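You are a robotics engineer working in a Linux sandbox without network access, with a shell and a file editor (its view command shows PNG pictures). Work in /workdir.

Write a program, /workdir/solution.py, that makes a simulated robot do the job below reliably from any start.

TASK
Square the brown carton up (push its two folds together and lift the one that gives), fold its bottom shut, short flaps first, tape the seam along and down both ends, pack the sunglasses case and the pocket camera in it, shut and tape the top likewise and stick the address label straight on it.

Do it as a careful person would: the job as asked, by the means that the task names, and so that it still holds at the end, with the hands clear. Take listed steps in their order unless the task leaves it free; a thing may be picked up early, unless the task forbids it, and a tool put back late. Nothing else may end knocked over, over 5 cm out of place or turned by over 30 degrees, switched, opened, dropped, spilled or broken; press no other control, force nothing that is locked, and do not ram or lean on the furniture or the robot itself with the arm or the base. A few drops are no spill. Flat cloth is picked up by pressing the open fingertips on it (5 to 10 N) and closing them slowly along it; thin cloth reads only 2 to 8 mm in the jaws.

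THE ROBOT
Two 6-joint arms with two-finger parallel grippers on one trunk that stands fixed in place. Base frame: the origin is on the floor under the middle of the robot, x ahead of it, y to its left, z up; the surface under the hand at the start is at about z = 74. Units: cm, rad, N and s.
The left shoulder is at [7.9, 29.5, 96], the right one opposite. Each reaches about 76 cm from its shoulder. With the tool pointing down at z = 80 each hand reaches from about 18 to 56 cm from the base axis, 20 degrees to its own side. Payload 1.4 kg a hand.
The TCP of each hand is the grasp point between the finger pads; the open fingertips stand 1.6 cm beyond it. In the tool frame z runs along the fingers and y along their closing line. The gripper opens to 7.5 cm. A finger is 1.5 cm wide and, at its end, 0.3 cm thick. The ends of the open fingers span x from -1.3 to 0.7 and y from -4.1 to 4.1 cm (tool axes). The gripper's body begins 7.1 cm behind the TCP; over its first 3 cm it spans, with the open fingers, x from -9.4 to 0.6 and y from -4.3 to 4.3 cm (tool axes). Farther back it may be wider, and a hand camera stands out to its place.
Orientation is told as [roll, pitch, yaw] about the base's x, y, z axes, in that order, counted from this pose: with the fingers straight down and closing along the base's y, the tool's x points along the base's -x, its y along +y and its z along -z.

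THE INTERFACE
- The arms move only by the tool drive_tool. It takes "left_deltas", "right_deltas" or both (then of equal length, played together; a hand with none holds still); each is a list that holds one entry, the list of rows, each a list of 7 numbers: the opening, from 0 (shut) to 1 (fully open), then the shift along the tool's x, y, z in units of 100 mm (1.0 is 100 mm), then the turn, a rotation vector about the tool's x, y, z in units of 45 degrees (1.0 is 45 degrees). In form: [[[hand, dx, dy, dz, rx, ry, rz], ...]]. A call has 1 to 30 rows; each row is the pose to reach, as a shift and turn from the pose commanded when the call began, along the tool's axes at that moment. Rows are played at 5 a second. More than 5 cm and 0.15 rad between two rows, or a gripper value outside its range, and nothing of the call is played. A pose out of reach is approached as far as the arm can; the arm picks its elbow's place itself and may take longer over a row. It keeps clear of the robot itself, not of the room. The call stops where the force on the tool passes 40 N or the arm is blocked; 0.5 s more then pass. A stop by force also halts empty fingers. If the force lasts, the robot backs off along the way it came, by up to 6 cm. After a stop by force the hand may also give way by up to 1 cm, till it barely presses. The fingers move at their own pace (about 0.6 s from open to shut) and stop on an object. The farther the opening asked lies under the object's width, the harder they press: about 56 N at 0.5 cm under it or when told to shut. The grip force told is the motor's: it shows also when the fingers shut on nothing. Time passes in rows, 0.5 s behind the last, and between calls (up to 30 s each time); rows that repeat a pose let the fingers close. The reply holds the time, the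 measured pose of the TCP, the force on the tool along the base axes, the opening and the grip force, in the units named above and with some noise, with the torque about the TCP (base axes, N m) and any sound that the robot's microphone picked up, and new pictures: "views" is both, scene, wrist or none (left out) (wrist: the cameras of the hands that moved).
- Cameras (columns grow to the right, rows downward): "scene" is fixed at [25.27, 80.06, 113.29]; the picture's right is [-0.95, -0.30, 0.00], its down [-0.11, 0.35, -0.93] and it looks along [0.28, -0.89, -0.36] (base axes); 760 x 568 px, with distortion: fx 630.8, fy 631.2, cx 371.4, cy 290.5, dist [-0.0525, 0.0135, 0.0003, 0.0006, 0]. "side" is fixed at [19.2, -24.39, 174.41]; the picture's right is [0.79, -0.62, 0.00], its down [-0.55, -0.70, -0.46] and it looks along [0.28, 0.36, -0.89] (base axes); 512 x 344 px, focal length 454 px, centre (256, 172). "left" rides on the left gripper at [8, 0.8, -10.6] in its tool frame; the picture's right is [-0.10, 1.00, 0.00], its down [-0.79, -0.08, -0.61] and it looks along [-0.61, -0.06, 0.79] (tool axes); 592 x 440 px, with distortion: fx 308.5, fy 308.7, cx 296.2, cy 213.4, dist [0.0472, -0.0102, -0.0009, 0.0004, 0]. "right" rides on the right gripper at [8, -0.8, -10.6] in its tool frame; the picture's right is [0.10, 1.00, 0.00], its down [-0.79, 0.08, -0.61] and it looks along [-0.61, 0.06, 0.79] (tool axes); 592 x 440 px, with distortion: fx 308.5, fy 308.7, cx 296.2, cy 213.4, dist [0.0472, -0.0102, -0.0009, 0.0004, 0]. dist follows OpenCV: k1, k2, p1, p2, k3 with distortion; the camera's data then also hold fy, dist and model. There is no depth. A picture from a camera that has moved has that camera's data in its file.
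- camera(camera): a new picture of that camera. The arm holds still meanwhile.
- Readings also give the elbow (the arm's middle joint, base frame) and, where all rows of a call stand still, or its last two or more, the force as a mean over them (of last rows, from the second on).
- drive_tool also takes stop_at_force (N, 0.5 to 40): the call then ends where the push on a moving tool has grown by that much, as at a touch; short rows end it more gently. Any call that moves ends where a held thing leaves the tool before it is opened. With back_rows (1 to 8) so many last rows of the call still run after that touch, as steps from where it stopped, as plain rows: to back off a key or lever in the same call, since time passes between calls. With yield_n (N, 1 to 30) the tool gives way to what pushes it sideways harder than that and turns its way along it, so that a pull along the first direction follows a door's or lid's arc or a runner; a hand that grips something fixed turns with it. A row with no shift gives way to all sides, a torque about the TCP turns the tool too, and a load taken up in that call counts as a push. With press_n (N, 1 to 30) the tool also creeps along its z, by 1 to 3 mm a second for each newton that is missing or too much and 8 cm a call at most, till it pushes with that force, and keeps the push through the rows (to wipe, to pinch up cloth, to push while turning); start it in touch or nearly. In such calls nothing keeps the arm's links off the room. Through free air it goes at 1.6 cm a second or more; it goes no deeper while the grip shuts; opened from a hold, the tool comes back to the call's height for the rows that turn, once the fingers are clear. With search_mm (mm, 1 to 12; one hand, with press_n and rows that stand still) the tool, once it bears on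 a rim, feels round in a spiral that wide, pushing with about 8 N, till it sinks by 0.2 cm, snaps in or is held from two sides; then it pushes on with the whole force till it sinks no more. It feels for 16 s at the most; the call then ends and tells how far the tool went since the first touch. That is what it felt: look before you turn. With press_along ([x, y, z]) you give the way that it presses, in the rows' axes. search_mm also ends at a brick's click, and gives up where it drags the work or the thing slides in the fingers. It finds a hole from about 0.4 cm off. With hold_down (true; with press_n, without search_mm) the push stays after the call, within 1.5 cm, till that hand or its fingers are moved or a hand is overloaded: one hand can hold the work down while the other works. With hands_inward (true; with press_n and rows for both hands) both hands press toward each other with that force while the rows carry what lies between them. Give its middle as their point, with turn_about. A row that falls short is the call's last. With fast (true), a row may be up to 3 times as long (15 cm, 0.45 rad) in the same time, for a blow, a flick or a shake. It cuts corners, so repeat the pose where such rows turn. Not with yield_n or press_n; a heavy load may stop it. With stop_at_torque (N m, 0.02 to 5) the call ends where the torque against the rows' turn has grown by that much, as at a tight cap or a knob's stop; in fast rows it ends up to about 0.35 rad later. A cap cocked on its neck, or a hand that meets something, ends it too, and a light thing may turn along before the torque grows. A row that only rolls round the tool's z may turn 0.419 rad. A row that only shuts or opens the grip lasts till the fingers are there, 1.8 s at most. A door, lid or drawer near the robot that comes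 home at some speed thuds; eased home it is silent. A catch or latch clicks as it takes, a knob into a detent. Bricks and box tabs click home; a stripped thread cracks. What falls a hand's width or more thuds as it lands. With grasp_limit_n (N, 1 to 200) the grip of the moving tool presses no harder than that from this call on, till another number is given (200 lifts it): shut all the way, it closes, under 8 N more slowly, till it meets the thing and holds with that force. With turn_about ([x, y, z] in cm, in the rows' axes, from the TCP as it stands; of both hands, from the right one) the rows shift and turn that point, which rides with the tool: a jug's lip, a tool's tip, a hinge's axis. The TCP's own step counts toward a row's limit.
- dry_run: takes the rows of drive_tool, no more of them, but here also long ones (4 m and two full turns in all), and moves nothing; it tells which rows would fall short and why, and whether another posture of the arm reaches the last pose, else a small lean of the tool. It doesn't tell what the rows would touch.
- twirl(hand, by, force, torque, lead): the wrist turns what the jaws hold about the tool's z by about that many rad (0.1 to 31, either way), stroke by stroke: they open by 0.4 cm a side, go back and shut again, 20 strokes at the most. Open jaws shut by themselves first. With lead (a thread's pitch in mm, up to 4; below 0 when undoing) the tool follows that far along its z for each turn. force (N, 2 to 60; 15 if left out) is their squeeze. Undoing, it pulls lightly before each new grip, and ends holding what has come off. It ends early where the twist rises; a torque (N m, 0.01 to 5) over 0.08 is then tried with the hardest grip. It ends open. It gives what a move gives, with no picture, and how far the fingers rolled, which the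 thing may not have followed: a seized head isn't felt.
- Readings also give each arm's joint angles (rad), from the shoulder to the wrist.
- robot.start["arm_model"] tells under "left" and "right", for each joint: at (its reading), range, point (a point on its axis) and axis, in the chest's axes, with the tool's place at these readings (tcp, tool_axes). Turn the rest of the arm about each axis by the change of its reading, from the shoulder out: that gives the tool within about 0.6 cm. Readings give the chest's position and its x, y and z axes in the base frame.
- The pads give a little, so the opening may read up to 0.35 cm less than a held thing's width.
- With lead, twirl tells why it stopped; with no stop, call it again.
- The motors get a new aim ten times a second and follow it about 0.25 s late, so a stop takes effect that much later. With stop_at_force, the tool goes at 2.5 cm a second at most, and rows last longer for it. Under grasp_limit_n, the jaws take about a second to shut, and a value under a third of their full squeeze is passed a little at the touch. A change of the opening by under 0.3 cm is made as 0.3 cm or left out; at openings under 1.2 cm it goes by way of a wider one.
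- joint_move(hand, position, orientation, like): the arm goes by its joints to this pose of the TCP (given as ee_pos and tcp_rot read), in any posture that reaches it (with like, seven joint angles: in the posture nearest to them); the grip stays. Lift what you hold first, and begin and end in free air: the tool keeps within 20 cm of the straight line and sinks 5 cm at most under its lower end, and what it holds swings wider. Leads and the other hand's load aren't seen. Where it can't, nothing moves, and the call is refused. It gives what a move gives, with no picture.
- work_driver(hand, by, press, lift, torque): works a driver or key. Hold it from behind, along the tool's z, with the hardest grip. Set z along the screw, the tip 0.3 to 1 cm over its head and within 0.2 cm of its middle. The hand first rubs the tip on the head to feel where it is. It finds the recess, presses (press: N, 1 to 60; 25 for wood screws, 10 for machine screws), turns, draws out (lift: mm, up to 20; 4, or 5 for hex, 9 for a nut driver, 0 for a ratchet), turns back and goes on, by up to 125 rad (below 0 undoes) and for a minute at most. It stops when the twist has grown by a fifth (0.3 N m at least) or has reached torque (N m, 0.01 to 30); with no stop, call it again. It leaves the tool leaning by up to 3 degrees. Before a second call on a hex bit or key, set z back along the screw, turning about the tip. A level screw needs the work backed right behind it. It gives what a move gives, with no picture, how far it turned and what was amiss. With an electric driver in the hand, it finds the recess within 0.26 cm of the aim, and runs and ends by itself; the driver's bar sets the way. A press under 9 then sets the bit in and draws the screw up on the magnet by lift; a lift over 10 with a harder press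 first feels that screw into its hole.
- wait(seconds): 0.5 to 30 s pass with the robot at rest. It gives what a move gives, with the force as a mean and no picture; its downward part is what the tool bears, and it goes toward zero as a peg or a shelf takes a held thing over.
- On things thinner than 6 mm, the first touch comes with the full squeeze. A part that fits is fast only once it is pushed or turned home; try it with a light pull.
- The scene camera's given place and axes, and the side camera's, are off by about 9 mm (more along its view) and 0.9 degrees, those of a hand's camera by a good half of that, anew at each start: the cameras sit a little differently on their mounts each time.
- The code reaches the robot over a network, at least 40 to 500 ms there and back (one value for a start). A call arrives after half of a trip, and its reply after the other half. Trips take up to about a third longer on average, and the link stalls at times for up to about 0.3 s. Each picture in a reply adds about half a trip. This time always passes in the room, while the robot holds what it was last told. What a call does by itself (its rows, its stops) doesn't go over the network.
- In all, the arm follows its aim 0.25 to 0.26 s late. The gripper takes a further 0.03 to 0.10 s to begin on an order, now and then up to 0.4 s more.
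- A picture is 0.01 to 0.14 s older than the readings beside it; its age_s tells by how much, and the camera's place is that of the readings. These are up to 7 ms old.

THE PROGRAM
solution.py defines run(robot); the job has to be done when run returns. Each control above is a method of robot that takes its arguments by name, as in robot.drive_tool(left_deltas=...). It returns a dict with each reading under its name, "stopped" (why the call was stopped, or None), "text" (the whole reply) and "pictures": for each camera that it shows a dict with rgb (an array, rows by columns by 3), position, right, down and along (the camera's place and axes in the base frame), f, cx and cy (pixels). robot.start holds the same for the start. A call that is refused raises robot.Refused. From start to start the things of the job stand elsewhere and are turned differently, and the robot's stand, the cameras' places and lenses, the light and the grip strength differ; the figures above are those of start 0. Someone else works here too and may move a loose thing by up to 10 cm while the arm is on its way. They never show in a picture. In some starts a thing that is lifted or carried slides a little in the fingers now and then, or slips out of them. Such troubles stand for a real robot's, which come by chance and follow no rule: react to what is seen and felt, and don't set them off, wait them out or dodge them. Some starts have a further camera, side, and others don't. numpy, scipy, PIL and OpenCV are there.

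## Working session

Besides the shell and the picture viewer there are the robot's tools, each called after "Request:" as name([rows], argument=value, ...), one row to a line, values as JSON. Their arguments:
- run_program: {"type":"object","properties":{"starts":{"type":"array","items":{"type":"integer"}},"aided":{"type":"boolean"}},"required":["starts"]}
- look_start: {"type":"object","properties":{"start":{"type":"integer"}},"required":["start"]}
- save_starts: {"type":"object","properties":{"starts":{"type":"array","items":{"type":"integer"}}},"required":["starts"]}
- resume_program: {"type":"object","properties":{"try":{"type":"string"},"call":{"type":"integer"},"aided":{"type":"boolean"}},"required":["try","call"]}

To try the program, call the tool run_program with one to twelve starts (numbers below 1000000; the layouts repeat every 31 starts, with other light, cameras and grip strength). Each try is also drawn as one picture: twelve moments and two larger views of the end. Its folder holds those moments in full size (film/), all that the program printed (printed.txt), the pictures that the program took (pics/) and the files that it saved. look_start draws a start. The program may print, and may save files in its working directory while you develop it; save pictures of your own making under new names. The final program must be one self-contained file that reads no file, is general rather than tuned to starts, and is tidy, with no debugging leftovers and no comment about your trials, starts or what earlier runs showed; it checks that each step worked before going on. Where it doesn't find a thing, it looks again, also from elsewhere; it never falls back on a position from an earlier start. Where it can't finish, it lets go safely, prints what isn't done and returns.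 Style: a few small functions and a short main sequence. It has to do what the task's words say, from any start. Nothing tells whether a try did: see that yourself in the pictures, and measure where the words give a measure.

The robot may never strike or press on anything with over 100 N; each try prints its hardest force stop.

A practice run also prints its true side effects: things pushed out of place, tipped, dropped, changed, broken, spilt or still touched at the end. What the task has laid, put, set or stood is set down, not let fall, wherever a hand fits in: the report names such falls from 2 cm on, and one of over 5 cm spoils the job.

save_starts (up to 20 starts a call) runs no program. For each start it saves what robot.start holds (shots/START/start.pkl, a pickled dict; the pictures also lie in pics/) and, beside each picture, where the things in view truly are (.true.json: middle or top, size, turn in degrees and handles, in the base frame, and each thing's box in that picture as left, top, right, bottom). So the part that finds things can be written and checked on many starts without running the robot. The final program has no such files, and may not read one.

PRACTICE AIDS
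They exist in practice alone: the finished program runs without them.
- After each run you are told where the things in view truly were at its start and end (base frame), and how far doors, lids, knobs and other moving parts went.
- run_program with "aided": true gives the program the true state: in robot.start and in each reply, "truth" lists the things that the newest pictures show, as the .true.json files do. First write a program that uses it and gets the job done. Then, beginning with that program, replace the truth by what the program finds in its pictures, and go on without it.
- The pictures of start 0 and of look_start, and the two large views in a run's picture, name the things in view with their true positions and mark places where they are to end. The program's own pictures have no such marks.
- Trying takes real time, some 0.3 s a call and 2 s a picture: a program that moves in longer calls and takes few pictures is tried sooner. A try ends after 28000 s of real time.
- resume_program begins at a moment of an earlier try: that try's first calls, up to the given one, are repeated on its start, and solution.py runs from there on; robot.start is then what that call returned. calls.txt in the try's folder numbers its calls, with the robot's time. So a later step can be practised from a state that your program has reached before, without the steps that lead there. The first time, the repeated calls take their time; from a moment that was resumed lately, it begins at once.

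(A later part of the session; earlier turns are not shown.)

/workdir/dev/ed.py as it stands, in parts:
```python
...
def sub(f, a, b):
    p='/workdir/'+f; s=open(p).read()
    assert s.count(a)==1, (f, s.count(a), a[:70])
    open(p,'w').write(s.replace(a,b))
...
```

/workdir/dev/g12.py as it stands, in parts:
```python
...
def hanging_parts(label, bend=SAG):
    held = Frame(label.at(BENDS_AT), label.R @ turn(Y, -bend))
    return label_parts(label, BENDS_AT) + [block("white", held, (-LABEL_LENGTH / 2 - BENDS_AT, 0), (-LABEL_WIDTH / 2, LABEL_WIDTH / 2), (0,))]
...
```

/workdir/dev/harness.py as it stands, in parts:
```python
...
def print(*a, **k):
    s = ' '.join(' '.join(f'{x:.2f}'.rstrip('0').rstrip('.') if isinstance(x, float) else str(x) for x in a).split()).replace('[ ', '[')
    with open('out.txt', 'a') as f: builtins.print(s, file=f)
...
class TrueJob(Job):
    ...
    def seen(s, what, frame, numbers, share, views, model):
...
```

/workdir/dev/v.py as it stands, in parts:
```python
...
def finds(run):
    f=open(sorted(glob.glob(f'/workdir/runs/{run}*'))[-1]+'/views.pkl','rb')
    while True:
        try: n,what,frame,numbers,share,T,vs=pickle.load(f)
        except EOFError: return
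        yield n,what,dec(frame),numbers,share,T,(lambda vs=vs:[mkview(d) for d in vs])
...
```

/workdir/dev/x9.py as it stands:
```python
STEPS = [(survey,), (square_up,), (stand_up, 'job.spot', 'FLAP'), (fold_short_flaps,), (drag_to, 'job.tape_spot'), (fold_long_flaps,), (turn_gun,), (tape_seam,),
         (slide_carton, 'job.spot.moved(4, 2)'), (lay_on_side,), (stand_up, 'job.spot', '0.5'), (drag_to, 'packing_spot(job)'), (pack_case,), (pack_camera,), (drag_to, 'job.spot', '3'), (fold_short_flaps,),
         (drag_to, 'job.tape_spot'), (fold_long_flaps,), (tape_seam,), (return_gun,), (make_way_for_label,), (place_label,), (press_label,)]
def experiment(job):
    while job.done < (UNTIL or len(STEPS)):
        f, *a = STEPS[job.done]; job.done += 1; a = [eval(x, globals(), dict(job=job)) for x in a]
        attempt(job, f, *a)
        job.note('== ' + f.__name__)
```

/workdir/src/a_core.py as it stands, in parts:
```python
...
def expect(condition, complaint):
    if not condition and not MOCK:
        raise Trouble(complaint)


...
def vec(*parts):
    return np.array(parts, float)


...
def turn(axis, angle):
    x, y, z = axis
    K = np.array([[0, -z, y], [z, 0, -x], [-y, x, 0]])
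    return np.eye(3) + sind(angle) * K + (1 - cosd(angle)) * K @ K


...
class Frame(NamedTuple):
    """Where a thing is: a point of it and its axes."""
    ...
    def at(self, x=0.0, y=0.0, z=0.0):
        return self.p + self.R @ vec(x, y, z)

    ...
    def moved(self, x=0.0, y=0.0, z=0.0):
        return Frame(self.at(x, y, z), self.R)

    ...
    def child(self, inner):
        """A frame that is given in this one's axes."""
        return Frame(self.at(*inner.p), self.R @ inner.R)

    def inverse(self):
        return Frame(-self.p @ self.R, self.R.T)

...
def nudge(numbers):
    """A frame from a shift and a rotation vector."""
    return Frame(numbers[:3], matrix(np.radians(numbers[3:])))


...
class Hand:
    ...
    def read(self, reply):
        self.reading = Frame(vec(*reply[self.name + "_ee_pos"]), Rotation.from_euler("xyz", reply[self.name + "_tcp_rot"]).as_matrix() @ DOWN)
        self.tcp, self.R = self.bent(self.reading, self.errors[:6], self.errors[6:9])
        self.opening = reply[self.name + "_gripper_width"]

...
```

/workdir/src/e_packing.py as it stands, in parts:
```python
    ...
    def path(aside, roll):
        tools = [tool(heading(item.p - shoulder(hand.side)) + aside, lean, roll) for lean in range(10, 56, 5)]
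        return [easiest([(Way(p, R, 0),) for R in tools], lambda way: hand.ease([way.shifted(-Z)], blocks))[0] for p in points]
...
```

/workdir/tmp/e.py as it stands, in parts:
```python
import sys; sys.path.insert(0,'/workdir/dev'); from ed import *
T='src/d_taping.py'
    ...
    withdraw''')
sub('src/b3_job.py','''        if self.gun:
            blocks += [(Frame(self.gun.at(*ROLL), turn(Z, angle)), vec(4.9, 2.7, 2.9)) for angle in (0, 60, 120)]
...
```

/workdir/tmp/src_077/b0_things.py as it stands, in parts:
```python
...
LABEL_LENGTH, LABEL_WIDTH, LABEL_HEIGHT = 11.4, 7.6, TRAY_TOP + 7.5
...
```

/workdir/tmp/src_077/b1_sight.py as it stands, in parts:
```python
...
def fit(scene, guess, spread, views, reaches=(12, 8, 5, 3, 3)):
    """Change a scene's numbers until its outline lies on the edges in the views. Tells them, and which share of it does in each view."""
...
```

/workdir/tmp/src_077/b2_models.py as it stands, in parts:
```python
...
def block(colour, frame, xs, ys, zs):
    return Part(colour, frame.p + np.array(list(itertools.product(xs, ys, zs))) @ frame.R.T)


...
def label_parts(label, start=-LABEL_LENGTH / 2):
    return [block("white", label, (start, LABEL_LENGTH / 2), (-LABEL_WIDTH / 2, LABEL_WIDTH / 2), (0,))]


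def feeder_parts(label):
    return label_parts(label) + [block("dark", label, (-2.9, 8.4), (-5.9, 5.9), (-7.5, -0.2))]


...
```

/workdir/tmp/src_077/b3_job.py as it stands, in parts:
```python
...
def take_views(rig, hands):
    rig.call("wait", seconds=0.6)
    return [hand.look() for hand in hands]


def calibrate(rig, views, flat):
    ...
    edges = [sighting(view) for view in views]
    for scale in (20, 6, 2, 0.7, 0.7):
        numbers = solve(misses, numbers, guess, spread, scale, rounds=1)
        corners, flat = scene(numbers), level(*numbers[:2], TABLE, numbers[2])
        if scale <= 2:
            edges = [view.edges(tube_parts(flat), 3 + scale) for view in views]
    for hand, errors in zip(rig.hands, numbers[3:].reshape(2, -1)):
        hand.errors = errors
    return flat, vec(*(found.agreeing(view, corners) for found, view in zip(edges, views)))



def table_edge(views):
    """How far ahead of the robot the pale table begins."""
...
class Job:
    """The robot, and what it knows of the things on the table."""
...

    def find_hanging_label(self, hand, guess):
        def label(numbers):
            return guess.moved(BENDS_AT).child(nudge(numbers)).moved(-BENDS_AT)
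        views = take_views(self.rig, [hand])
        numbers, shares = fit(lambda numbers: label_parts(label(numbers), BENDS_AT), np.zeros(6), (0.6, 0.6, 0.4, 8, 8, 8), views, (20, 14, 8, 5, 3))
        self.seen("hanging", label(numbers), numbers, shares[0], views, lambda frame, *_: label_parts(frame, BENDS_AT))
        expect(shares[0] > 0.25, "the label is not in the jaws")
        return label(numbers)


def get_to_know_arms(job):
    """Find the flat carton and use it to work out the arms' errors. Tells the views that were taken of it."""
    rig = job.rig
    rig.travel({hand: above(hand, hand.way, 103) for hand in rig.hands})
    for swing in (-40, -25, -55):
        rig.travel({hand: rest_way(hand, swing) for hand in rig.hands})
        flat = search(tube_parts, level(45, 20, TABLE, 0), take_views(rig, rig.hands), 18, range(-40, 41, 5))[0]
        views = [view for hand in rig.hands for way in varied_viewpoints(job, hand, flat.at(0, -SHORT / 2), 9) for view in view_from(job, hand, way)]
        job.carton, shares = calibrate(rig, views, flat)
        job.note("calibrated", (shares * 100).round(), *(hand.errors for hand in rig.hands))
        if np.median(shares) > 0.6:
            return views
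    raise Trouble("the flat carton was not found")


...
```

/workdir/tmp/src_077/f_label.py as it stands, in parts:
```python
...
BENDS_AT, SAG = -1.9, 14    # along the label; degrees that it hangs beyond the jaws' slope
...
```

```bash
cd /workdir && cat dev/ed.py && python3 - <<'E'
import sys
sys.path.insert(0,'/workdir/dev'); from ed import *
sub('src/b2_models.py','''def feeder_parts(label):''','''def hanging_parts(label, sag):
    """A label whose free end hangs down from the end that is held."""
    held = Frame(label.at(BENDS_AT), label.R @ turn(Y, -sag))
    return label_parts(label, BENDS_AT) + [block("white", held, (-LABEL_LENGTH / 2 - BENDS_AT, 0), (-LABEL_WIDTH / 2, LABEL_WIDTH / 2), (0,))]


def feeder_parts(label):''')
s=open('src/b3_job.py').read()
a=s.index('    def find_hanging_label'); b=s.index('def get_to_know_arms')
s=s[:a]+'''    def find_hanging_label(self, hand, guess):
        def label(numbers):
            return guess.moved(BENDS_AT).child(nudge(numbers[:6])).moved(-BENDS_AT)

        def scene(numbers):
            return hanging_parts(label(numbers), numbers[6])
        views = take_views(self.rig, [hand])
        starts = [vec(x, y, 0, 0, 0, angle, SAG) for x, y, angle in itertools.product((0, 1.5), (0, -1.5, 1.5), (0, -12, 12))]
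        numbers, (share,) = max((fit(scene, start, (0.6, 0.6, 0.4, 8, 8, 8, 6), views, (20, 14, 8, 5, 3)) for start in starts), key=lambda found: found[1][0])
        self.seen("hanging", label(numbers), numbers, share, views, lambda frame, *numbers: scene(vec(*numbers)))
        expect(share > 0.42, "the label is not in the jaws")
        return label(numbers)


'''+s[b:]
open('src/b3_job.py','w').write(s)
sub('src/b3_job.py','''zip(edges, views)))



def table_edge''','''zip(edges, views)))


def table_edge''')
E
dev/mk x9.py && time dev/mock 2>&1 | tail -40
```

```text
import re
def sub(f, a, b):
    p='/workdir/'+f; s=open(p).read()
    assert s.count(a)==1, (f, s.count(a), a[:70])
    open(p,'w').write(s.replace(a,b))
def fn(f, name, new):
    """replace a top-level function or a method (by its indentation)"""
    p='/workdir/'+f; s=open(p).read()
    m=list(re.finditer(r'^((?:    )?)def '+name+r'\(.*\n(?:(?:\1    .*)?\n)*', s, re.M)); assert len(m)==1,(name,len(m)); m=m[0]
    tail=m[0][len(m[0].rstrip('\n')):]
    open(p,'w').write(s[:m.start()]+(new.strip('\n')+tail if new.strip() else '')+s[m.end():])
calls 553 seconds 931.8
grip_gun l.things 31 4:-0.2@1406 14:-0.2@1406 21:-0.2@1406 0:-0.1@1406 1:-0.1@1406
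release_gun l.things 31 4:-0.2@1419 14:-0.2@1419 21:-0.2@1419 0:-0.1@1419 1:-0.1@1419
grip_item r.reach 2 0:1.5@1706 23:2.1@1706
pack r.reach 1 0:2.7@1754
grip_item r.things 28 1:-0.1@1707 2:-0.1@1707 3:-0.1@1707 4:-0.1@1707 5:-0.1@1707
stand_up r.deck 11 17:-0.4@1180 3:-0.3@1179 6:-0.3@1179 19:-0.3@1180 30:-0.3@1179
lay_strip arms 6 7:0.7@1576 13:0.7@1576 30:0.7@1576 11:0.9@1576 26:0.9@1576
fold_long_flaps r.reach 1 8:0.2@1313
crease_walls l.things 1 18:-0.4@1121
push l.deck 1 19:-0.2@1074
let_go_of_label r.deck 1 20:0.3@1961
real	3m8.795s
user	6m4.576s
sys	0m0.788s
```

```bash
cd /workdir/dev && cat v.py | head -40 && cat > g13.py <<'E'
from v import *
import v as V, time
d=sorted(glob.glob('/workdir/runs/077_*'))
for dd in d[1:3]:
    run=dd.split('/')[-1]
    for n,what,frame,numbers,share,T,mk in finds(run):
        if what!='hanging': continue
        views=mk(); guess=frame.moved(BENDS_AT).child(nudge(numbers[:6]).inverse()).moved(-BENDS_AT)
        Job.find_hanging_label.__globals__['take_views']=lambda *a: views
        class J: 
            rig=None
            def seen(s,what,frame,numbers,share,views,model): print(numbers,share,len(model(frame,*numbers)))
        t=time.time(); print(Job.find_hanging_label(J(),None,guess).p,frame.p,time.time()-t)
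E
python3 g13.py
```

```text
import sys,glob,pickle,cv2,numpy as np
sys.path.insert(0,'/workdir/dev')
G={}; exec(compile(''.join(open(f).read() for f in sorted(glob.glob('/workdir/src/*.py')))+open('/workdir/dev/harness.py').read(),'src','exec'),G); G.pop('print'); globals().update(G)
def finds(run):
    f=open(sorted(glob.glob(f'/workdir/runs/{run}*'))[-1]+'/views.pkl','rb')
    while True:
        try: n,what,frame,numbers,share,T,vs=pickle.load(f)
        except EOFError: return
        yield n,what,dec(frame),numbers,share,T,(lambda vs=vs:[mkview(d) for d in vs])
def mkview(d):
    cam=dec(d['camera']); I=Frame(ZERO,np.eye(3))
    hand=type('H',(),dict(mount=I,errors=None,grey=d['grey'],camera=staticmethod(lambda r,e:r)))
    return View(hand,dict(position=cam.p,right=cam.R[:,0],down=cam.R[:,1],along=cam.R[:,2],f=d['focal'][0],fy=d['focal'][1],cx=d['centre'][0],cy=d['centre'][1],rgb=cv2.imdecode(d['jpg'],1)))
[ -0.1  -0.1  -0.6  -2.9 -11.9  -1.6  25.8] 0.6071428656578064 2
[40.6  9.1 92.3] [40.7  9.  92.7] 0.11763739585876465
[ 1.4  0.2  0.5  5.4  1.6  8.4 12.4] 0.6684722304344177 2
[37.   1.  91.7] [37.4 -1.6 93.9] 0.11530923843383789
```

Request:
run_program(starts=[93,102,103,111,94,95,96,97,99,100,101,105], aided=true)

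```text
start 93: the program ran to its end; ended at 1802 s after 977 calls; force stops 0; side effects: none; picture: runs/078_start93/film.png
truly, at the start (base frame, cm): brown carton middle [47.4, 25.4, 74.2], turned -90.0 degrees; sunglasses case middle [64.2, -14.2, 77.1], turned 96.0 degrees; brown carton inside top [42.9, 25.4, 81.3], turned -90.0 degrees; pocket camera middle [72.4, -13.3, 76.9], turned 96.0 degrees; address label middle [52.4, -15.5, 82.7], turned 96.0 degrees; brown carton back bottom flap middle [38.7, 11.4, 75.1], turned to 0.0 degrees (shut 90.0, open 0.0); brown carton front bottom flap middle [38.7, 25.4, 74.2], turned to 0.0 degrees (shut 90.0, open 0.0); brown carton left bottom flap middle [39.1, 28.4, 74.8], turned to 0.0 degrees (shut 90.0, open 0.0); brown carton back wall middle [47.4, 11.4, 75.1], turned to 178.0 degrees (shut 90.0, open 0.0); brown carton right wall middle [47.4, 8.4, 74.4], turned to 2.0 degrees (shut 90.0, open 0.0); brown carton left wall middle [47.4, 28.4, 74.8], turned to 2.0 degrees (shut 90.0, open 0.0); brown carton back top flap middle [56.0, 11.4, 75.1], turned to 0.0 degrees (shut 90.0, open 0.0); brown carton right top flap middle [55.6, 8.4, 74.4], turned to -0.0 degrees (shut 90.0, open 0.0); label feeder middle [49.9, -15.8, 78.9], turned 96.0 degrees; brown carton front top flap middle [56.0, 25.4, 74.2], turned to 0.0 degrees (shut 90.0, open 0.0); brown carton left top flap middle [55.6, 28.4, 74.8], turned to 0.0 degrees (shut 90.0, open 0.0)
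truly, at the end (base frame, cm): brown carton middle [54.9, 8.6, 79.2], turned -91.0 degrees; sunglasses case middle [43.6, 10.7, 76.6], turned 89.0 degrees; brown carton inside top [47.8, 8.7, 74.8], turned -91.0 degrees; pocket camera middle [51.8, 10.7, 76.3], turned 88.0 degrees; address label middle [45.9, 8.0, 84.5], turned 8.0 degrees; brown carton back top flap middle [44.1, 8.4, 84.3], turned to 90.3 degrees (shut 90.0, open 0.0); brown carton back wall middle [40.6, 8.5, 79.2], turned to 91.6 degrees (shut 90.0, open 0.0); brown carton left top flap middle [48.0, 15.1, 83.9], turned to 89.9 degrees (shut 90.0, open 0.0); brown carton right top flap middle [47.5, 1.9, 83.9], turned to 89.9 degrees (shut 90.0, open 0.0); brown carton front top flap middle [51.4, 8.6, 84.3], turned to 90.2 degrees (shut 90.0, open 0.0); brown carton left wall middle [47.9, 18.7, 79.2], turned to 88.4 degrees (shut 90.0, open 0.0); label feeder middle [49.9, -15.8, 78.9], turned 96.0 degrees; brown carton right wall middle [47.5, -1.7, 79.2], turned to 88.4 degrees (shut 90.0, open 0.0); brown carton back bottom flap middle [44.1, 8.4, 74.2], turned to 90.0 degrees (shut 90.0, open 0.0); brown carton left bottom flap middle [48.0, 15.1, 74.5], turned to 89.7 degrees (shut 90.0, open 0.0)
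truly, parts that move: brown carton back bottom flap turns from 90 (shut) to 0 (open) degrees: 0 at the start, -6.3 to 90.3 on the way, 90 at the end; brown carton front bottom flap turns from 90 (shut) to 0 (open) degrees: 0 at the start, -3.3 to 90.4 on the way, 90 at the end; brown carton left bottom flap turns from 90 (shut) to 0 (open) degrees: 0 at the start, 0 to 147.4 on the way, 89.7 at the end; brown carton back wall turns from 90 (shut) to 0 (open) degrees: 178 at the start, 45 to 178 on the way, 91.6 at the end; brown carton right wall turns from 90 (shut) to 0 (open) degrees: 2 at the start, 2 to 135 on the way, 88.4 at the end; brown carton left wall turns from 90 (shut) to 0 (open) degrees: 2 at the start, 2 to 135 on the way, 88.4 at the end; brown carton back top flap turns from 90 (shut) to 0 (open) degrees: 0 at the start, -0.4 to 90.3 on the way, 90.3 at the end; brown carton right top flap turns from 90 (shut) to 0 (open) degrees: -0 at the start, -0 to 147.1 on the way, 89.9 at the end

start 102: the program ran to its end; ended at 1543 s after 859 calls; force stops 0; side effects: none; picture: runs/078_start102/film.png
truly, at the start (base frame, cm): brown carton middle [47.9, 15.0, 74.2], turned -85.0 degrees; sunglasses case middle [58.1, -26.8, 77.1], turned 82.0 degrees; brown carton inside top [43.5, 14.6, 81.3], turned -85.0 degrees; pocket camera middle [66.3, -28.0, 76.9], turned 82.0 degrees; address label middle [46.4, -25.2, 82.7], turned 82.0 degrees; brown carton front bottom flap middle [39.3, 14.3, 74.2], turned to 0.0 degrees (shut 90.0, open 0.0); brown carton back bottom flap middle [40.5, 0.3, 75.1], turned to 0.0 degrees (shut 90.0, open 0.0); brown carton left bottom flap middle [39.4, 17.3, 74.8], turned to 0.0 degrees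 (shut 90.0, open 0.0); brown carton right bottom flap middle [41.2, -2.6, 74.4], turned to -0.0 degrees (shut 90.0, open 0.0); brown carton left wall middle [47.7, 18.0, 74.8], turned to 2.0 degrees (shut 90.0, open 0.0); brown carton back wall middle [49.1, 1.1, 75.1], turned to 178.0 degrees (shut 90.0, open 0.0); label feeder middle [43.8, -24.9, 78.9], turned 82.0 degrees; brown carton right wall middle [49.4, -1.9, 74.4], turned to 2.0 degrees (shut 90.0, open 0.0); brown carton left top flap middle [55.9, 18.7, 74.8], turned to 0.0 degrees (shut 90.0, open 0.0); brown carton front top flap middle [56.5, 15.8, 74.2], turned to 0.0 degrees (shut 90.0, open 0.0); brown carton back top flap middle [57.7, 1.8, 75.1], turned to 0.0 degrees (shut 90.0, open 0.0)
truly, at the end (base frame, cm): brown carton middle [46.8, 0.3, 79.2], turned -92.0 degrees; sunglasses case middle [35.4, 1.3, 76.6], turned 89.0 degrees; brown carton inside top [39.7, 0.5, 74.8], turned -92.0 degrees; pocket camera middle [43.2, 1.2, 76.4], turned 87.0 degrees; address label middle [37.3, -0.9, 84.5], turned 8.0 degrees; brown carton left top flap middle [39.9, 7.0, 83.9], turned to 89.9 degrees (shut 90.0, open 0.0); brown carton right top flap middle [39.4, -6.3, 83.9], turned to 89.9 degrees (shut 90.0, open 0.0); brown carton back top flap middle [36.0, 0.3, 84.3], turned to 90.2 degrees (shut 90.0, open 0.0); brown carton left wall middle [39.9, 10.5, 79.2], turned to 89.0 degrees (shut 90.0, open 0.0); brown carton right wall middle [39.4, -9.8, 79.2], turned to 89.0 degrees (shut 90.0, open 0.0); brown carton back wall middle [32.5, 0.4, 79.2], turned to 91.0 degrees (shut 90.0, open 0.0); brown carton front top flap middle [43.3, 0.4, 84.3], turned to 90.2 degrees (shut 90.0, open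 0.0); label feeder middle [43.8, -24.9, 78.9], turned 82.0 degrees; brown carton left bottom flap middle [39.9, 7.0, 74.5], turned to 89.7 degrees (shut 90.0, open 0.0); brown carton back bottom flap middle [36.0, 0.3, 74.2], turned to 90.0 degrees (shut 90.0, open 0.0); brown carton front bottom flap middle [43.3, 0.4, 74.2], turned to 90.0 degrees (shut 90.0, open 0.0)
truly, parts that move: brown carton front bottom flap turns from 90 (shut) to 0 (open) degrees: 0 at the start, 0 to 90.3 on the way, 90 at the end; brown carton back bottom flap turns from 90 (shut) to 0 (open) degrees: 0 at the start, -5.3 to 90.3 on the way, 90 at the end; brown carton left bottom flap turns from 90 (shut) to 0 (open) degrees: 0 at the start, 0 to 146.8 on the way, 89.7 at the end; brown carton right bottom flap turns from 90 (shut) to 0 (open) degrees: -0 at the start, -0 to 148.1 on the way, 89.7 at the end; brown carton left wall turns from 90 (shut) to 0 (open) degrees: 2 at the start, 2 to 135 on the way, 89 at the end; brown carton back wall turns from 90 (shut) to 0 (open) degrees: 178 at the start, 45 to 178 on the way, 91 at the end; brown carton right wall turns from 90 (shut) to 0 (open) degrees: 2 at the start, 2 to 135 on the way, 89 at the end; brown carton left top flap turns from 90 (shut) to 0 (open) degrees: 0 at the start, 0 to 138.2 on the way, 89.9 at the end

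start 103: the program ran to its end; ended at 1237 s after 625 calls; force stops 0; side effects: none; picture: runs/078_start103/film.png
truly, at the start (base frame, cm): brown carton middle [53.3, 24.8, 74.2], turned -79.0 degrees; sunglasses case middle [56.9, -15.1, 77.1], turned -179.0 degrees; brown carton inside top [48.9, 24.0, 81.3], turned -79.0 degrees; pocket camera middle [56.8, -6.8, 76.9], turned -179.0 degrees; address label middle [57.1, -26.9, 82.7], turned -179.0 degrees; brown carton front bottom flap middle [44.8, 23.2, 74.2], turned to 0.0 degrees (shut 90.0, open 0.0); brown carton left bottom flap middle [44.6, 26.3, 74.8], turned to 0.0 degrees (shut 90.0, open 0.0); brown carton back bottom flap middle [47.4, 9.5, 75.1], turned to 0.0 degrees (shut 90.0, open 0.0); brown carton right bottom flap middle [48.3, 6.6, 74.4], turned to -0.0 degrees (shut 90.0, open 0.0); brown carton left wall middle [52.7, 27.8, 74.8], turned to 2.0 degrees (shut 90.0, open 0.0); label feeder middle [57.2, -29.5, 78.9], turned -179.0 degrees; brown carton back wall middle [55.8, 11.1, 75.1], turned to 178.0 degrees (shut 90.0, open 0.0); brown carton right wall middle [56.4, 8.1, 74.4], turned to 2.0 degrees (shut 90.0, open 0.0); brown carton left top flap middle [60.8, 29.3, 74.8], turned to 0.0 degrees (shut 90.0, open 0.0); brown carton front top flap middle [61.8, 26.4, 74.2], turned to 0.0 degrees (shut 90.0, open 0.0); lost property board middle [57.0, -19.6, 74.6], turned -179.0 degrees
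truly, at the end (base frame, cm): brown carton middle [48.2, 13.9, 79.2], turned -54.0 degrees; sunglasses case middle [55.6, -20.9, 77.1], turned -179.0 degrees; pocket camera middle [56.9, -6.8, 76.9], turned -179.0 degrees; address label middle [57.2, -26.9, 82.7], turned -179.0 degrees; brown carton left top flap middle [36.6, 17.7, 87.5], turned to 0.0 degrees (shut 90.0, open 0.0); brown carton back top flap middle [36.9, 5.0, 87.9], turned to 0.1 degrees (shut 90.0, open 0.0); brown carton left wall middle [36.6, 17.7, 79.2], turned to 87.2 degrees (shut 90.0, open 0.0); brown carton front top flap middle [48.1, 13.9, 87.9], turned to 0.6 degrees (shut 90.0, open 0.0); brown carton back wall middle [36.9, 5.0, 79.2], turned to 92.8 degrees (shut 90.0, open 0.0); brown carton right top flap middle [48.5, 1.2, 87.5], turned to -0.0 degrees (shut 90.0, open 0.0); brown carton left bottom flap middle [38.8, 15.0, 74.6], turned to 89.9 degrees (shut 90.0, open 0.0); brown carton back bottom flap middle [39.8, 7.1, 74.2], turned to 90.2 degrees (shut 90.0, open 0.0); brown carton front bottom flap middle [45.3, 11.9, 74.2], turned to 90.2 degrees (shut 90.0, open 0.0); brown carton right wall middle [48.5, 1.2, 79.2], turned to 87.2 degrees (shut 90.0, open 0.0); brown carton right bottom flap middle [46.3, 4.0, 74.6], turned to 89.9 degrees (shut 90.0, open 0.0)
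truly, parts that move: brown carton front bottom flap turns from 90 (shut) to 0 (open) degrees: 0 at the start, -3.1 to 90.3 on the way, 90.2 at the end; brown carton left bottom flap turns from 90 (shut) to 0 (open) degrees: 0 at the start, 0 to 147.2 on the way, 89.9 at the end; brown carton back bottom flap turns from 90 (shut) to 0 (open) degrees: 0 at the start, -12.7 to 90.3 on the way, 90.2 at the end; brown carton right bottom flap turns from 90 (shut) to 0 (open) degrees: -0 at the start, -0 to 148.9 on the way, 89.9 at the end; brown carton left wall turns from 90 (shut) to 0 (open) degrees: 2 at the start, 2 to 135 on the way, 87.2 at the end; brown carton back wall turns from 90 (shut) to 0 (open) degrees: 178 at the start, 45 to 178 on the way, 92.8 at the end; brown carton right wall turns from 90 (shut) to 0 (open) degrees: 2 at the start, 2 to 135 on the way, 87.2 at the end; brown carton left top flap turns from 90 (shut) to 0 (open) degrees: 0 at the start, 0 to 0 on the way, 0 at the end

start 111: the program ran to its end; ended at 1386 s after 858 calls; force stops 0; side effects: none; picture: runs/078_start111/film.png
truly, at the start (base frame, cm): brown carton middle [51.5, 15.4, 74.2], turned -95.0 degrees; sunglasses case middle [45.6, -34.1, 77.1], turned 9.0 degrees; brown carton inside top [47.1, 15.8, 81.3], turned -95.0 degrees; pocket camera middle [46.9, -42.3, 76.9], turned 9.0 degrees; address label middle [43.9, -22.4, 82.7], turned 9.0 degrees; brown carton back bottom flap middle [41.6, 2.3, 75.1], turned to 0.0 degrees (shut 90.0, open 0.0); brown carton front bottom flap middle [42.9, 16.2, 74.2], turned to 0.0 degrees (shut 90.0, open 0.0); brown carton right bottom flap middle [41.7, -0.8, 74.4], turned to -0.0 degrees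 (shut 90.0, open 0.0); brown carton left bottom flap middle [43.6, 19.2, 74.8], turned to 0.0 degrees (shut 90.0, open 0.0); lost property board middle [45.0, -29.6, 74.6], turned 9.0 degrees; brown carton back wall middle [50.2, 1.5, 75.1], turned to 178.0 degrees (shut 90.0, open 0.0); brown carton left wall middle [51.8, 18.4, 74.8], turned to 2.0 degrees (shut 90.0, open 0.0); label feeder middle [43.5, -19.8, 78.9], turned 9.0 degrees; brown carton back top flap middle [58.8, 0.7, 75.1], turned to 0.0 degrees (shut 90.0, open 0.0); brown carton left top flap middle [60.0, 17.6, 74.8], turned to 0.0 degrees (shut 90.0, open 0.0); brown carton front top flap middle [60.1, 14.6, 74.2], turned to 0.0 degrees (shut 90.0, open 0.0)
truly, at the end (base frame, cm): brown carton middle [45.2, -3.0, 79.2], turned -129.0 degrees; sunglasses case middle [36.8, 4.2, 76.6], turned -132.0 degrees; pocket camera middle [43.0, 0.3, 76.4], turned -127.0 degrees; address label middle [41.2, 0.3, 84.5], turned -38.0 degrees; brown carton back top flap middle [36.6, 3.5, 84.3], turned to 90.3 degrees (shut 90.0, open 0.0); brown carton right top flap middle [35.3, -3.7, 83.9], turned to 90.0 degrees (shut 90.0, open 0.0); brown carton back wall middle [33.8, 5.8, 79.2], turned to 91.2 degrees (shut 90.0, open 0.0); brown carton right wall middle [33.1, -6.6, 79.2], turned to 88.8 degrees (shut 90.0, open 0.0); brown carton left top flap middle [43.7, 6.5, 83.9], turned to 90.0 degrees (shut 90.0, open 0.0); brown carton front top flap middle [42.4, -0.8, 84.3], turned to 90.3 degrees (shut 90.0, open 0.0); label feeder middle [43.5, -19.9, 78.9], turned 9.0 degrees; brown carton left wall middle [45.9, 9.3, 79.2], turned to 88.8 degrees (shut 90.0, open 0.0); brown carton back bottom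 flap middle [36.6, 3.5, 74.2], turned to 90.0 degrees (shut 90.0, open 0.0); brown carton left bottom flap middle [43.7, 6.5, 74.5], turned to 89.7 degrees (shut 90.0, open 0.0); brown carton front bottom flap middle [42.4, -0.8, 74.2], turned to 90.0 degrees (shut 90.0, open 0.0); lost property board middle [45.0, -29.6, 74.6], turned 9.0 degrees
truly, parts that move: brown carton back bottom flap turns from 90 (shut) to 0 (open) degrees: 0 at the start, -4.9 to 90.3 on the way, 90 at the end; brown carton front bottom flap turns from 90 (shut) to 0 (open) degrees: 0 at the start, 0 to 90.3 on the way, 90 at the end; brown carton right bottom flap turns from 90 (shut) to 0 (open) degrees: -0 at the start, -0 to 147.4 on the way, 89.7 at the end; brown carton left bottom flap turns from 90 (shut) to 0 (open) degrees: 0 at the start, 0 to 147.4 on the way, 89.7 at the end; brown carton back wall turns from 90 (shut) to 0 (open) degrees: 178 at the start, 45 to 178 on the way, 91.2 at the end; brown carton left wall turns from 90 (shut) to 0 (open) degrees: 2 at the start, 2 to 135 on the way, 88.8 at the end; brown carton back top flap turns from 90 (shut) to 0 (open) degrees: 0 at the start, -3.4 to 90.3 on the way, 90.3 at the end; brown carton left top flap turns from 90 (shut) to 0 (open) degrees: 0 at the start, 0 to 138.2 on the way, 90 at the end

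start 94: the program ran to its end; ended at 1422 s after 882 calls; force stops 0; side effects: none; picture: runs/078_start94/film.png
truly, at the start (base frame, cm): brown carton middle [46.2, 15.2, 74.2], turned -83.0 degrees; sunglasses case middle [37.5, -25.2, 77.1], turned -98.0 degrees; brown carton inside top [41.8, 14.7, 81.3], turned -83.0 degrees; pocket camera middle [29.3, -24.1, 76.9], turned -98.0 degrees; address label middle [49.2, -26.7, 82.7], turned -98.0 degrees; brown carton left bottom flap middle [37.7, 17.2, 74.8], turned to 0.0 degrees (shut 90.0, open 0.0); brown carton front bottom flap middle [37.7, 14.2, 74.2], turned to 0.0 degrees (shut 90.0, open 0.0); brown carton right bottom flap middle [40.1, -2.6, 74.4], turned to -0.0 degrees (shut 90.0, open 0.0); brown carton left wall middle [45.9, 18.2, 74.8], turned to 2.0 degrees (shut 90.0, open 0.0); brown carton back bottom flap middle [39.4, 0.3, 75.1], turned to 0.0 degrees (shut 90.0, open 0.0); lost property board middle [42.0, -25.8, 74.6], turned -98.0 degrees; blue tape gun middle [36.9, 35.4, 78.1], turned 0.0 degrees; tape gun board middle [37.5, 35.3, 74.6], turned -90.0 degrees; label feeder middle [51.8, -27.1, 78.9], turned -98.0 degrees; brown carton back wall middle [47.9, 1.4, 75.1], turned to 178.0 degrees (shut 90.0, open 0.0); brown carton left top flap middle [54.0, 19.2, 74.8], turned to 0.0 degrees (shut 90.0, open 0.0)
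truly, at the end (base frame, cm): brown carton middle [44.6, -4.4, 79.2], turned -131.0 degrees; sunglasses case middle [36.4, 3.5, 76.6], turned 50.0 degrees; brown carton inside top [39.1, 0.3, 74.8], turned -131.0 degrees; pocket camera middle [42.3, -1.5, 76.4], turned 48.0 degrees; address label middle [40.5, -1.4, 84.5], turned -40.0 degrees; brown carton right top flap middle [34.7, -4.8, 83.9], turned to 90.0 degrees (shut 90.0, open 0.0); brown carton back top flap middle [36.2, 2.4, 84.3], turned to 90.2 degrees (shut 90.0, open 0.0); brown carton right wall middle [32.4, -7.5, 79.2], turned to 88.9 degrees (shut 90.0, open 0.0); brown carton back wall middle [33.5, 4.8, 79.2], turned to 91.1 degrees (shut 90.0, open 0.0); brown carton front top flap middle [41.8, -2.1, 84.3], turned to 90.3 degrees (shut 90.0, open 0.0); brown carton left top flap middle [43.4, 5.2, 83.9], turned to 90.0 degrees (shut 90.0, open 0.0); brown carton left wall middle [45.7, 7.9, 79.2], turned to 88.9 degrees (shut 90.0, open 0.0); brown carton back bottom flap middle [36.2, 2.4, 74.2], turned to 90.0 degrees (shut 90.0, open 0.0); blue tape gun middle [36.6, 35.2, 78.1], turned -1.0 degrees; lost property board middle [42.0, -25.8, 74.6], turned -98.0 degrees; brown carton left bottom flap middle [43.4, 5.2, 74.5], turned to 89.7 degrees (shut 90.0, open 0.0)
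truly, parts that move: brown carton left bottom flap turns from 90 (shut) to 0 (open) degrees: 0 at the start, 0 to 147.6 on the way, 89.7 at the end; brown carton front bottom flap turns from 90 (shut) to 0 (open) degrees: 0 at the start, -0.2 to 90.4 on the way, 90 at the end; brown carton right bottom flap turns from 90 (shut) to 0 (open) degrees: -0 at the start, -0 to 148.2 on the way, 89.7 at the end; brown carton left wall turns from 90 (shut) to 0 (open) degrees: 2 at the start, 2 to 135 on the way, 88.9 at the end; brown carton back bottom flap turns from 90 (shut) to 0 (open) degrees: 0 at the start, -12.7 to 90.3 on the way, 90 at the end; brown carton back wall turns from 90 (shut) to 0 (open) degrees: 178 at the start, 45 to 178 on the way, 91.1 at the end; brown carton left top flap turns from 90 (shut) to 0 (open) degrees: 0 at the start, 0 to 138.2 on the way, 90 at the end; brown carton right wall turns from 90 (shut) to 0 (open) degrees: 2 at the start, 2 to 135 on the way, 88.9 at the end

start 95: the program ran to its end; ended at 1380 s after 869 calls; force stops 0; side effects: none; picture: runs/078_start95/film.png
truly, at the start (base frame, cm): brown carton middle [42.5, 11.4, 74.2], turned -72.0 degrees; sunglasses case middle [41.4, -30.4, 77.1], turned -97.0 degrees; brown carton inside top [38.3, 10.0, 81.3], turned -72.0 degrees; pocket camera middle [33.2, -29.4, 76.9], turned -97.0 degrees; address label middle [53.1, -31.9, 82.7], turned -97.0 degrees; brown carton right bottom flap middle [40.0, -7.4, 74.4], turned to -0.0 degrees (shut 90.0, open 0.0); brown carton back bottom flap middle [38.7, -4.6, 75.1], turned to 0.0 degrees (shut 90.0, open 0.0); brown carton left bottom flap middle [33.7, 11.7, 74.8], turned to 0.0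 degrees (shut 90.0, open 0.0); brown carton front bottom flap middle [34.3, 8.7, 74.2], turned to 0.0 degrees (shut 90.0, open 0.0); lost property board middle [45.9, -31.0, 74.6], turned -97.0 degrees; brown carton right wall middle [47.8, -4.8, 74.4], turned to 2.0 degrees (shut 90.0, open 0.0); brown carton back wall middle [46.9, -1.9, 75.1], turned to 178.0 degrees (shut 90.0, open 0.0); brown carton left wall middle [41.5, 14.2, 74.8], turned to 2.0 degrees (shut 90.0, open 0.0); label feeder middle [55.7, -32.2, 78.9], turned -97.0 degrees; brown carton right top flap middle [55.6, -2.2, 74.4], turned to -0.0 degrees (shut 90.0, open 0.0); brown carton left top flap middle [49.4, 16.8, 74.8], turned to 0.0 degrees (shut 90.0, open 0.0)
truly, at the end (base frame, cm): brown carton middle [43.0, -4.2, 79.2], turned -129.0 degrees; sunglasses case middle [34.6, 3.3, 76.6], turned 50.0 degrees; brown carton inside top [37.4, 0.4, 74.8], turned -129.0 degrees; pocket camera middle [40.9, -1.2, 76.4], turned 49.0 degrees; address label middle [39.0, -1.4, 84.5], turned -40.0 degrees; brown carton right top flap middle [33.1, -4.8, 83.9], turned to 90.0 degrees (shut 90.0, open 0.0); brown carton back top flap middle [34.5, 2.5, 84.3], turned to 90.2 degrees (shut 90.0, open 0.0); brown carton right wall middle [30.9, -7.6, 79.2], turned to 88.8 degrees (shut 90.0, open 0.0); brown carton back wall middle [31.7, 4.7, 79.2], turned to 91.2 degrees (shut 90.0, open 0.0); brown carton left top flap middle [41.6, 5.4, 83.9], turned to 90.0 degrees (shut 90.0, open 0.0); brown carton front top flap middle [40.2, -1.9, 84.3], turned to 90.3 degrees (shut 90.0, open 0.0); brown carton left wall middle [43.8, 8.2, 79.2], turned to 88.8 degrees (shut 90.0, open 0.0); brown carton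 back bottom flap middle [34.5, 2.5, 74.2], turned to 90.0 degrees (shut 90.0, open 0.0); brown carton left bottom flap middle [41.6, 5.4, 74.5], turned to 89.7 degrees (shut 90.0, open 0.0); brown carton front bottom flap middle [40.2, -1.9, 74.2], turned to 90.0 degrees (shut 90.0, open 0.0); blue tape gun middle [45.1, 32.7, 78.1], turned -3.0 degrees
truly, parts that move: brown carton right bottom flap turns from 90 (shut) to 0 (open) degrees: -0 at the start, -0 to 147.7 on the way, 89.7 at the end; brown carton back bottom flap turns from 90 (shut) to 0 (open) degrees: 0 at the start, -5.2 to 90.4 on the way, 90 at the end; brown carton left bottom flap turns from 90 (shut) to 0 (open) degrees: 0 at the start, 0 to 147.9 on the way, 89.7 at the end; brown carton front bottom flap turns from 90 (shut) to 0 (open) degrees: 0 at the start, 0 to 90.4 on the way, 90 at the end; brown carton right wall turns from 90 (shut) to 0 (open) degrees: 2 at the start, 2 to 135 on the way, 88.8 at the end; brown carton back wall turns from 90 (shut) to 0 (open) degrees: 178 at the start, 45 to 178 on the way, 91.2 at the end; brown carton left wall turns from 90 (shut) to 0 (open) degrees: 2 at the start, 2 to 135 on the way, 88.8 at the end; brown carton right top flap turns from 90 (shut) to 0 (open) degrees: -0 at the start, -0 to 138.3 on the way, 90 at the end

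start 96: the program ran to its end; ended at 1547 s after 879 calls; force stops 0; side effects: none; picture: runs/078_start96/film.png
truly, at the start (base frame, cm): brown carton middle [42.8, 20.1, 74.2], turned -99.0 degrees; sunglasses case middle [43.6, -20.8, 77.1], turned -95.0 degrees; brown carton inside top [38.4, 20.8, 81.3], turned -99.0 degrees; pocket camera middle [35.3, -20.1, 76.9], turned -95.0 degrees; address label middle [55.3, -21.7, 82.7], turned -95.0 degrees; brown carton back bottom flap middle [32.2, 7.6, 75.1], turned to 0.0 degrees (shut 90.0, open 0.0); brown carton back wall middle [40.7, 6.3, 75.1], turned to 178.0 degrees (shut 90.0, open 0.0); brown carton front bottom flap middle [34.3, 21.4, 74.2], turned to 0.0 degrees (shut 90.0, open 0.0); brown carton left bottom flap middle [35.1, 24.3, 74.8], turned to 0.0 degrees (shut 90.0, open 0.0); brown carton left wall middle [43.3, 23.1, 74.8], turned to 2.0 degrees (shut 90.0, open 0.0); brown carton back top flap middle [49.2, 5.0, 75.1], turned to 0.0 degrees (shut 90.0, open 0.0); brown carton right top flap middle [48.4, 2.0, 74.4], turned to -0.0 degrees (shut 90.0, open 0.0); brown carton front top flap middle [51.3, 18.8, 74.2], turned to 0.0 degrees (shut 90.0, open 0.0); brown carton left top flap middle [51.4, 21.8, 74.8], turned to 0.0 degrees (shut 90.0, open 0.0); blue tape gun middle [45.5, 41.0, 78.1], turned 0.0 degrees; tape gun board middle [46.2, 41.0, 74.6], turned -90.0 degrees
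truly, at the end (base frame, cm): brown carton middle [42.9, -1.1, 79.2], turned -128.0 degrees; sunglasses case middle [34.4, 6.7, 76.6], turned 52.0 degrees; brown carton inside top [37.3, 3.3, 74.8], turned -128.0 degrees; pocket camera middle [40.8, 2.0, 76.4], turned -129.0 degrees; address label middle [39.0, 1.7, 84.5], turned -39.0 degrees; brown carton back top flap middle [34.3, 5.4, 84.3], turned to 90.2 degrees (shut 90.0, open 0.0); brown carton right top flap middle [33.1, -1.9, 83.9], turned to 90.0 degrees (shut 90.0, open 0.0); brown carton back wall middle [31.5, 7.6, 79.2], turned to 91.3 degrees (shut 90.0, open 0.0); brown carton left top flap middle [41.3, 8.4, 83.9], turned to 90.0 degrees (shut 90.0, open 0.0); brown carton right wall middle [30.9, -4.8, 79.2], turned to 88.7 degrees (shut 90.0, open 0.0); brown carton front top flap middle [40.1, 1.1, 84.3], turned to 90.3 degrees (shut 90.0, open 0.0); brown carton left wall middle [43.5, 11.3, 79.2], turned to 88.7 degrees (shut 90.0, open 0.0); brown carton back bottom flap middle [34.3, 5.4, 74.2], turned to 90.0 degrees (shut 90.0, open 0.0); brown carton left bottom flap middle [41.3, 8.4, 74.5], turned to 89.7 degrees (shut 90.0, open 0.0); lost property board middle [48.1, -21.2, 74.6], turned -95.0 degrees
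truly, parts that move: brown carton back bottom flap turns from 90 (shut) to 0 (open) degrees: 0 at the start, -5 to 90.3 on the way, 90 at the end; brown carton back wall turns from 90 (shut) to 0 (open) degrees: 178 at the start, 45 to 178 on the way, 91.3 at the end; brown carton front bottom flap turns from 90 (shut) to 0 (open) degrees: 0 at the start, 0 to 90.4 on the way, 90 at the end; brown carton left bottom flap turns from 90 (shut) to 0 (open) degrees: 0 at the start, 0 to 147.4 on the way, 89.7 at the end; brown carton left wall turns from 90 (shut) to 0 (open) degrees: 2 at the start, 2 to 135 on the way, 88.7 at the end; brown carton back top flap turns from 90 (shut) to 0 (open) degrees: 0 at the start, -0.5 to 90.3 on the way, 90.2 at the end; brown carton right top flap turns from 90 (shut) to 0 (open) degrees: -0 at the start, -0 to 138.3 on the way, 90 at the end; brown carton front top flap turns from 90 (shut) to 0 (open) degrees: 0 at the start, -2.4 to 90.3 on the way, 90.3 at the end

start 97: the program ran to its end; ended at 1652 s after 846 calls; force stops 0; side effects: none; picture: runs/078_start97/film.png
truly, at the start (base frame, cm): brown carton middle [48.3, 29.8, 74.2], turned -84.0 degrees; sunglasses case middle [47.9, -11.4, 77.1], turned -92.0 degrees; brown carton inside top [43.9, 29.4, 81.3], turned -84.0 degrees; pocket camera middle [39.6, -11.0, 76.9], turned -92.0 degrees; address label middle [59.7, -11.9, 82.7], turned -92.0 degrees; brown carton front bottom flap middle [39.7, 28.9, 74.2], turned to 0.0 degrees (shut 90.0, open 0.0); brown carton left bottom flap middle [39.8, 32.0, 74.8], turned to 0.0 degrees (shut 90.0, open 0.0); brown carton back bottom flap middle [41.2, 15.0, 75.1], turned to 0.0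 degrees (shut 90.0, open 0.0); brown carton right bottom flap middle [41.9, 12.0, 74.4], turned to -0.0 degrees (shut 90.0, open 0.0); brown carton left wall middle [48.0, 32.8, 74.8], turned to 2.0 degrees (shut 90.0, open 0.0); brown carton back wall middle [49.8, 15.9, 75.1], turned to 178.0 degrees (shut 90.0, open 0.0); brown carton right wall middle [50.1, 12.9, 74.4], turned to 2.0 degrees (shut 90.0, open 0.0); brown carton left top flap middle [56.2, 33.7, 74.8], turned to 0.0 degrees (shut 90.0, open 0.0); brown carton front top flap middle [56.9, 30.7, 74.2], turned to 0.0 degrees (shut 90.0, open 0.0); brown carton back top flap middle [58.4, 16.8, 75.1], turned to 0.0 degrees (shut 90.0, open 0.0); brown carton right top flap middle [58.3, 13.8, 74.4], turned to -0.0 degrees (shut 90.0, open 0.0)
truly, at the end (base frame, cm): brown carton middle [44.5, 8.4, 79.2], turned -130.0 degrees; sunglasses case middle [36.0, 16.0, 76.6], turned 51.0 degrees; brown carton inside top [39.0, 13.1, 74.8], turned -130.0 degrees; pocket camera middle [42.3, 11.8, 76.4], turned 49.0 degrees; address label middle [40.4, 11.5, 84.5], turned -39.0 degrees; brown carton back top flap middle [36.1, 15.2, 84.3], turned to 90.3 degrees (shut 90.0, open 0.0); brown carton right top flap middle [34.6, 7.9, 83.9], turned to 90.0 degrees (shut 90.0, open 0.0); brown carton back wall middle [33.3, 17.5, 79.2], turned to 91.2 degrees (shut 90.0, open 0.0); brown carton front top flap middle [41.8, 10.7, 84.3], turned to 90.3 degrees (shut 90.0, open 0.0); brown carton left top flap middle [43.2, 18.0, 83.9], turned to 90.0 degrees (shut 90.0, open 0.0); brown carton right wall middle [32.3, 5.2, 79.2], turned to 88.8 degrees (shut 90.0, open 0.0); brown carton back bottom flap middle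 [36.1, 15.2, 74.2], turned to 90.0 degrees (shut 90.0, open 0.0); brown carton left wall middle [45.5, 20.7, 79.2], turned to 88.8 degrees (shut 90.0, open 0.0); brown carton front bottom flap middle [41.8, 10.7, 74.2], turned to 90.0 degrees (shut 90.0, open 0.0); brown carton left bottom flap middle [43.2, 18.0, 74.5], turned to 89.7 degrees (shut 90.0, open 0.0)
truly, parts that move: brown carton front bottom flap turns from 90 (shut) to 0 (open) degrees: 0 at the start, -3.2 to 90.4 on the way, 90 at the end; brown carton left bottom flap turns from 90 (shut) to 0 (open) degrees: 0 at the start, 0 to 146.9 on the way, 89.7 at the end; brown carton back bottom flap turns from 90 (shut) to 0 (open) degrees: 0 at the start, -11.4 to 90.3 on the way, 90 at the end; brown carton right bottom flap turns from 90 (shut) to 0 (open) degrees: -0 at the start, -0.1 to 148.5 on the way, 89.7 at the end; brown carton left wall turns from 90 (shut) to 0 (open) degrees: 2 at the start, 2 to 135 on the way, 88.8 at the end; brown carton back wall turns from 90 (shut) to 0 (open) degrees: 178 at the start, 45 to 178 on the way, 91.2 at the end; brown carton right wall turns from 90 (shut) to 0 (open) degrees: 2 at the start, 2 to 135 on the way, 88.8 at the end; brown carton left top flap turns from 90 (shut) to 0 (open) degrees: 0 at the start, 0 to 138.2 on the way, 90 at the end

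start 99: the program ran to its end; ended at 1741 s after 972 calls; force stops 0; side effects: none; picture: runs/078_start99/film.png
truly, at the start (base frame, cm): brown carton middle [51.2, 9.9, 74.2], turned -98.0 degrees; sunglasses case middle [39.1, -29.9, 77.1], turned -86.0 degrees; brown carton inside top [46.7, 10.5, 81.3], turned -98.0 degrees; pocket camera middle [30.8, -30.5, 76.9], turned -86.0 degrees; address label middle [50.9, -28.9, 82.7], turned -85.0 degrees; brown carton front bottom flap middle [42.6, 11.1, 74.2], turned to 0.0 degrees (shut 90.0, open 0.0); brown carton left bottom flap middle [43.4, 14.0, 74.8], turned to 0.0 degrees (shut 90.0, open 0.0); lost property board middle [43.6, -29.5, 74.6], turned -85.0 degrees; brown carton back bottom flap middle [40.7, -2.8, 75.1], turned to 0.0 degrees (shut 90.0, open 0.0); brown carton right bottom flap middle [40.7, -5.8, 74.4], turned to -0.0 degrees (shut 90.0, open 0.0); label feeder middle [53.5, -28.7, 78.9], turned -85.0 degrees; brown carton left wall middle [51.6, 12.9, 74.8], turned to 2.0 degrees (shut 90.0, open 0.0); brown carton back wall middle [49.2, -3.9, 75.1], turned to 178.0 degrees (shut 90.0, open 0.0); brown carton right wall middle [48.8, -6.9, 74.4], turned to 2.0 degrees (shut 90.0, open 0.0); blue tape gun middle [43.8, 32.7, 78.1], turned 4.0 degrees; tape gun board middle [44.5, 32.7, 74.6], turned -86.0 degrees
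truly, at the end (base frame, cm): brown carton middle [45.0, -3.5, 79.2], turned -129.0 degrees; sunglasses case middle [36.4, 3.9, 76.6], turned 51.0 degrees; brown carton inside top [39.5, 1.1, 74.8], turned -129.0 degrees; pocket camera middle [42.9, -0.6, 76.4], turned 49.0 degrees; address label middle [40.6, -0.6, 84.5], turned -38.0 degrees; brown carton right top flap middle [35.2, -4.1, 83.9], turned to 90.0 degrees (shut 90.0, open 0.0); brown carton back top flap middle [36.5, 3.1, 84.3], turned to 90.3 degrees (shut 90.0, open 0.0); brown carton right wall middle [33.0, -6.9, 79.2], turned to 88.8 degrees (shut 90.0, open 0.0); brown carton back wall middle [33.7, 5.4, 79.2], turned to 91.2 degrees (shut 90.0, open 0.0); brown carton left top flap middle [43.6, 6.1, 83.9], turned to 90.0 degrees (shut 90.0, open 0.0); brown carton front top flap middle [42.3, -1.2, 84.3], turned to 90.3 degrees (shut 90.0, open 0.0); brown carton left wall middle [45.8, 8.9, 79.2], turned to 88.8 degrees (shut 90.0, open 0.0); brown carton back bottom flap middle [36.5, 3.1, 74.2], turned to 90.0 degrees (shut 90.0, open 0.0); brown carton left bottom flap middle [43.6, 6.1, 74.5], turned to 89.7 degrees (shut 90.0, open 0.0); lost property board middle [43.6, -29.5, 74.6], turned -86.0 degrees; blue tape gun middle [43.4, 32.7, 78.1], turned 4.0 degrees
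truly, parts that move: brown carton front bottom flap turns from 90 (shut) to 0 (open) degrees: 0 at the start, 0 to 90.4 on the way, 90 at the end; brown carton left bottom flap turns from 90 (shut) to 0 (open) degrees: 0 at the start, 0 to 146.9 on the way, 89.7 at the end; brown carton back bottom flap turns from 90 (shut) to 0 (open) degrees: 0 at the start, -13.4 to 90.3 on the way, 90 at the end; brown carton right bottom flap turns from 90 (shut) to 0 (open) degrees: -0 at the start, -0 to 148.1 on the way, 89.7 at the end; brown carton left wall turns from 90 (shut) to 0 (open) degrees: 2 at the start, 2 to 135 on the way, 88.8 at the end; brown carton back wall turns from 90 (shut) to 0 (open) degrees: 178 at the start, 45 to 178 on the way, 91.2 at the end; brown carton right wall turns from 90 (shut) to 0 (open) degrees: 2 at the start, 2 to 135 on the way, 88.8 at the end; brown carton left top flap turns from 90 (shut) to 0 (open) degrees: 0 at the start, 0 to 138.2 on the way, 90 at the end

start 100: the program ran to its end; ended at 1470 s after 850 calls; force stops 0; side effects: none; picture: runs/078_start100/film.png
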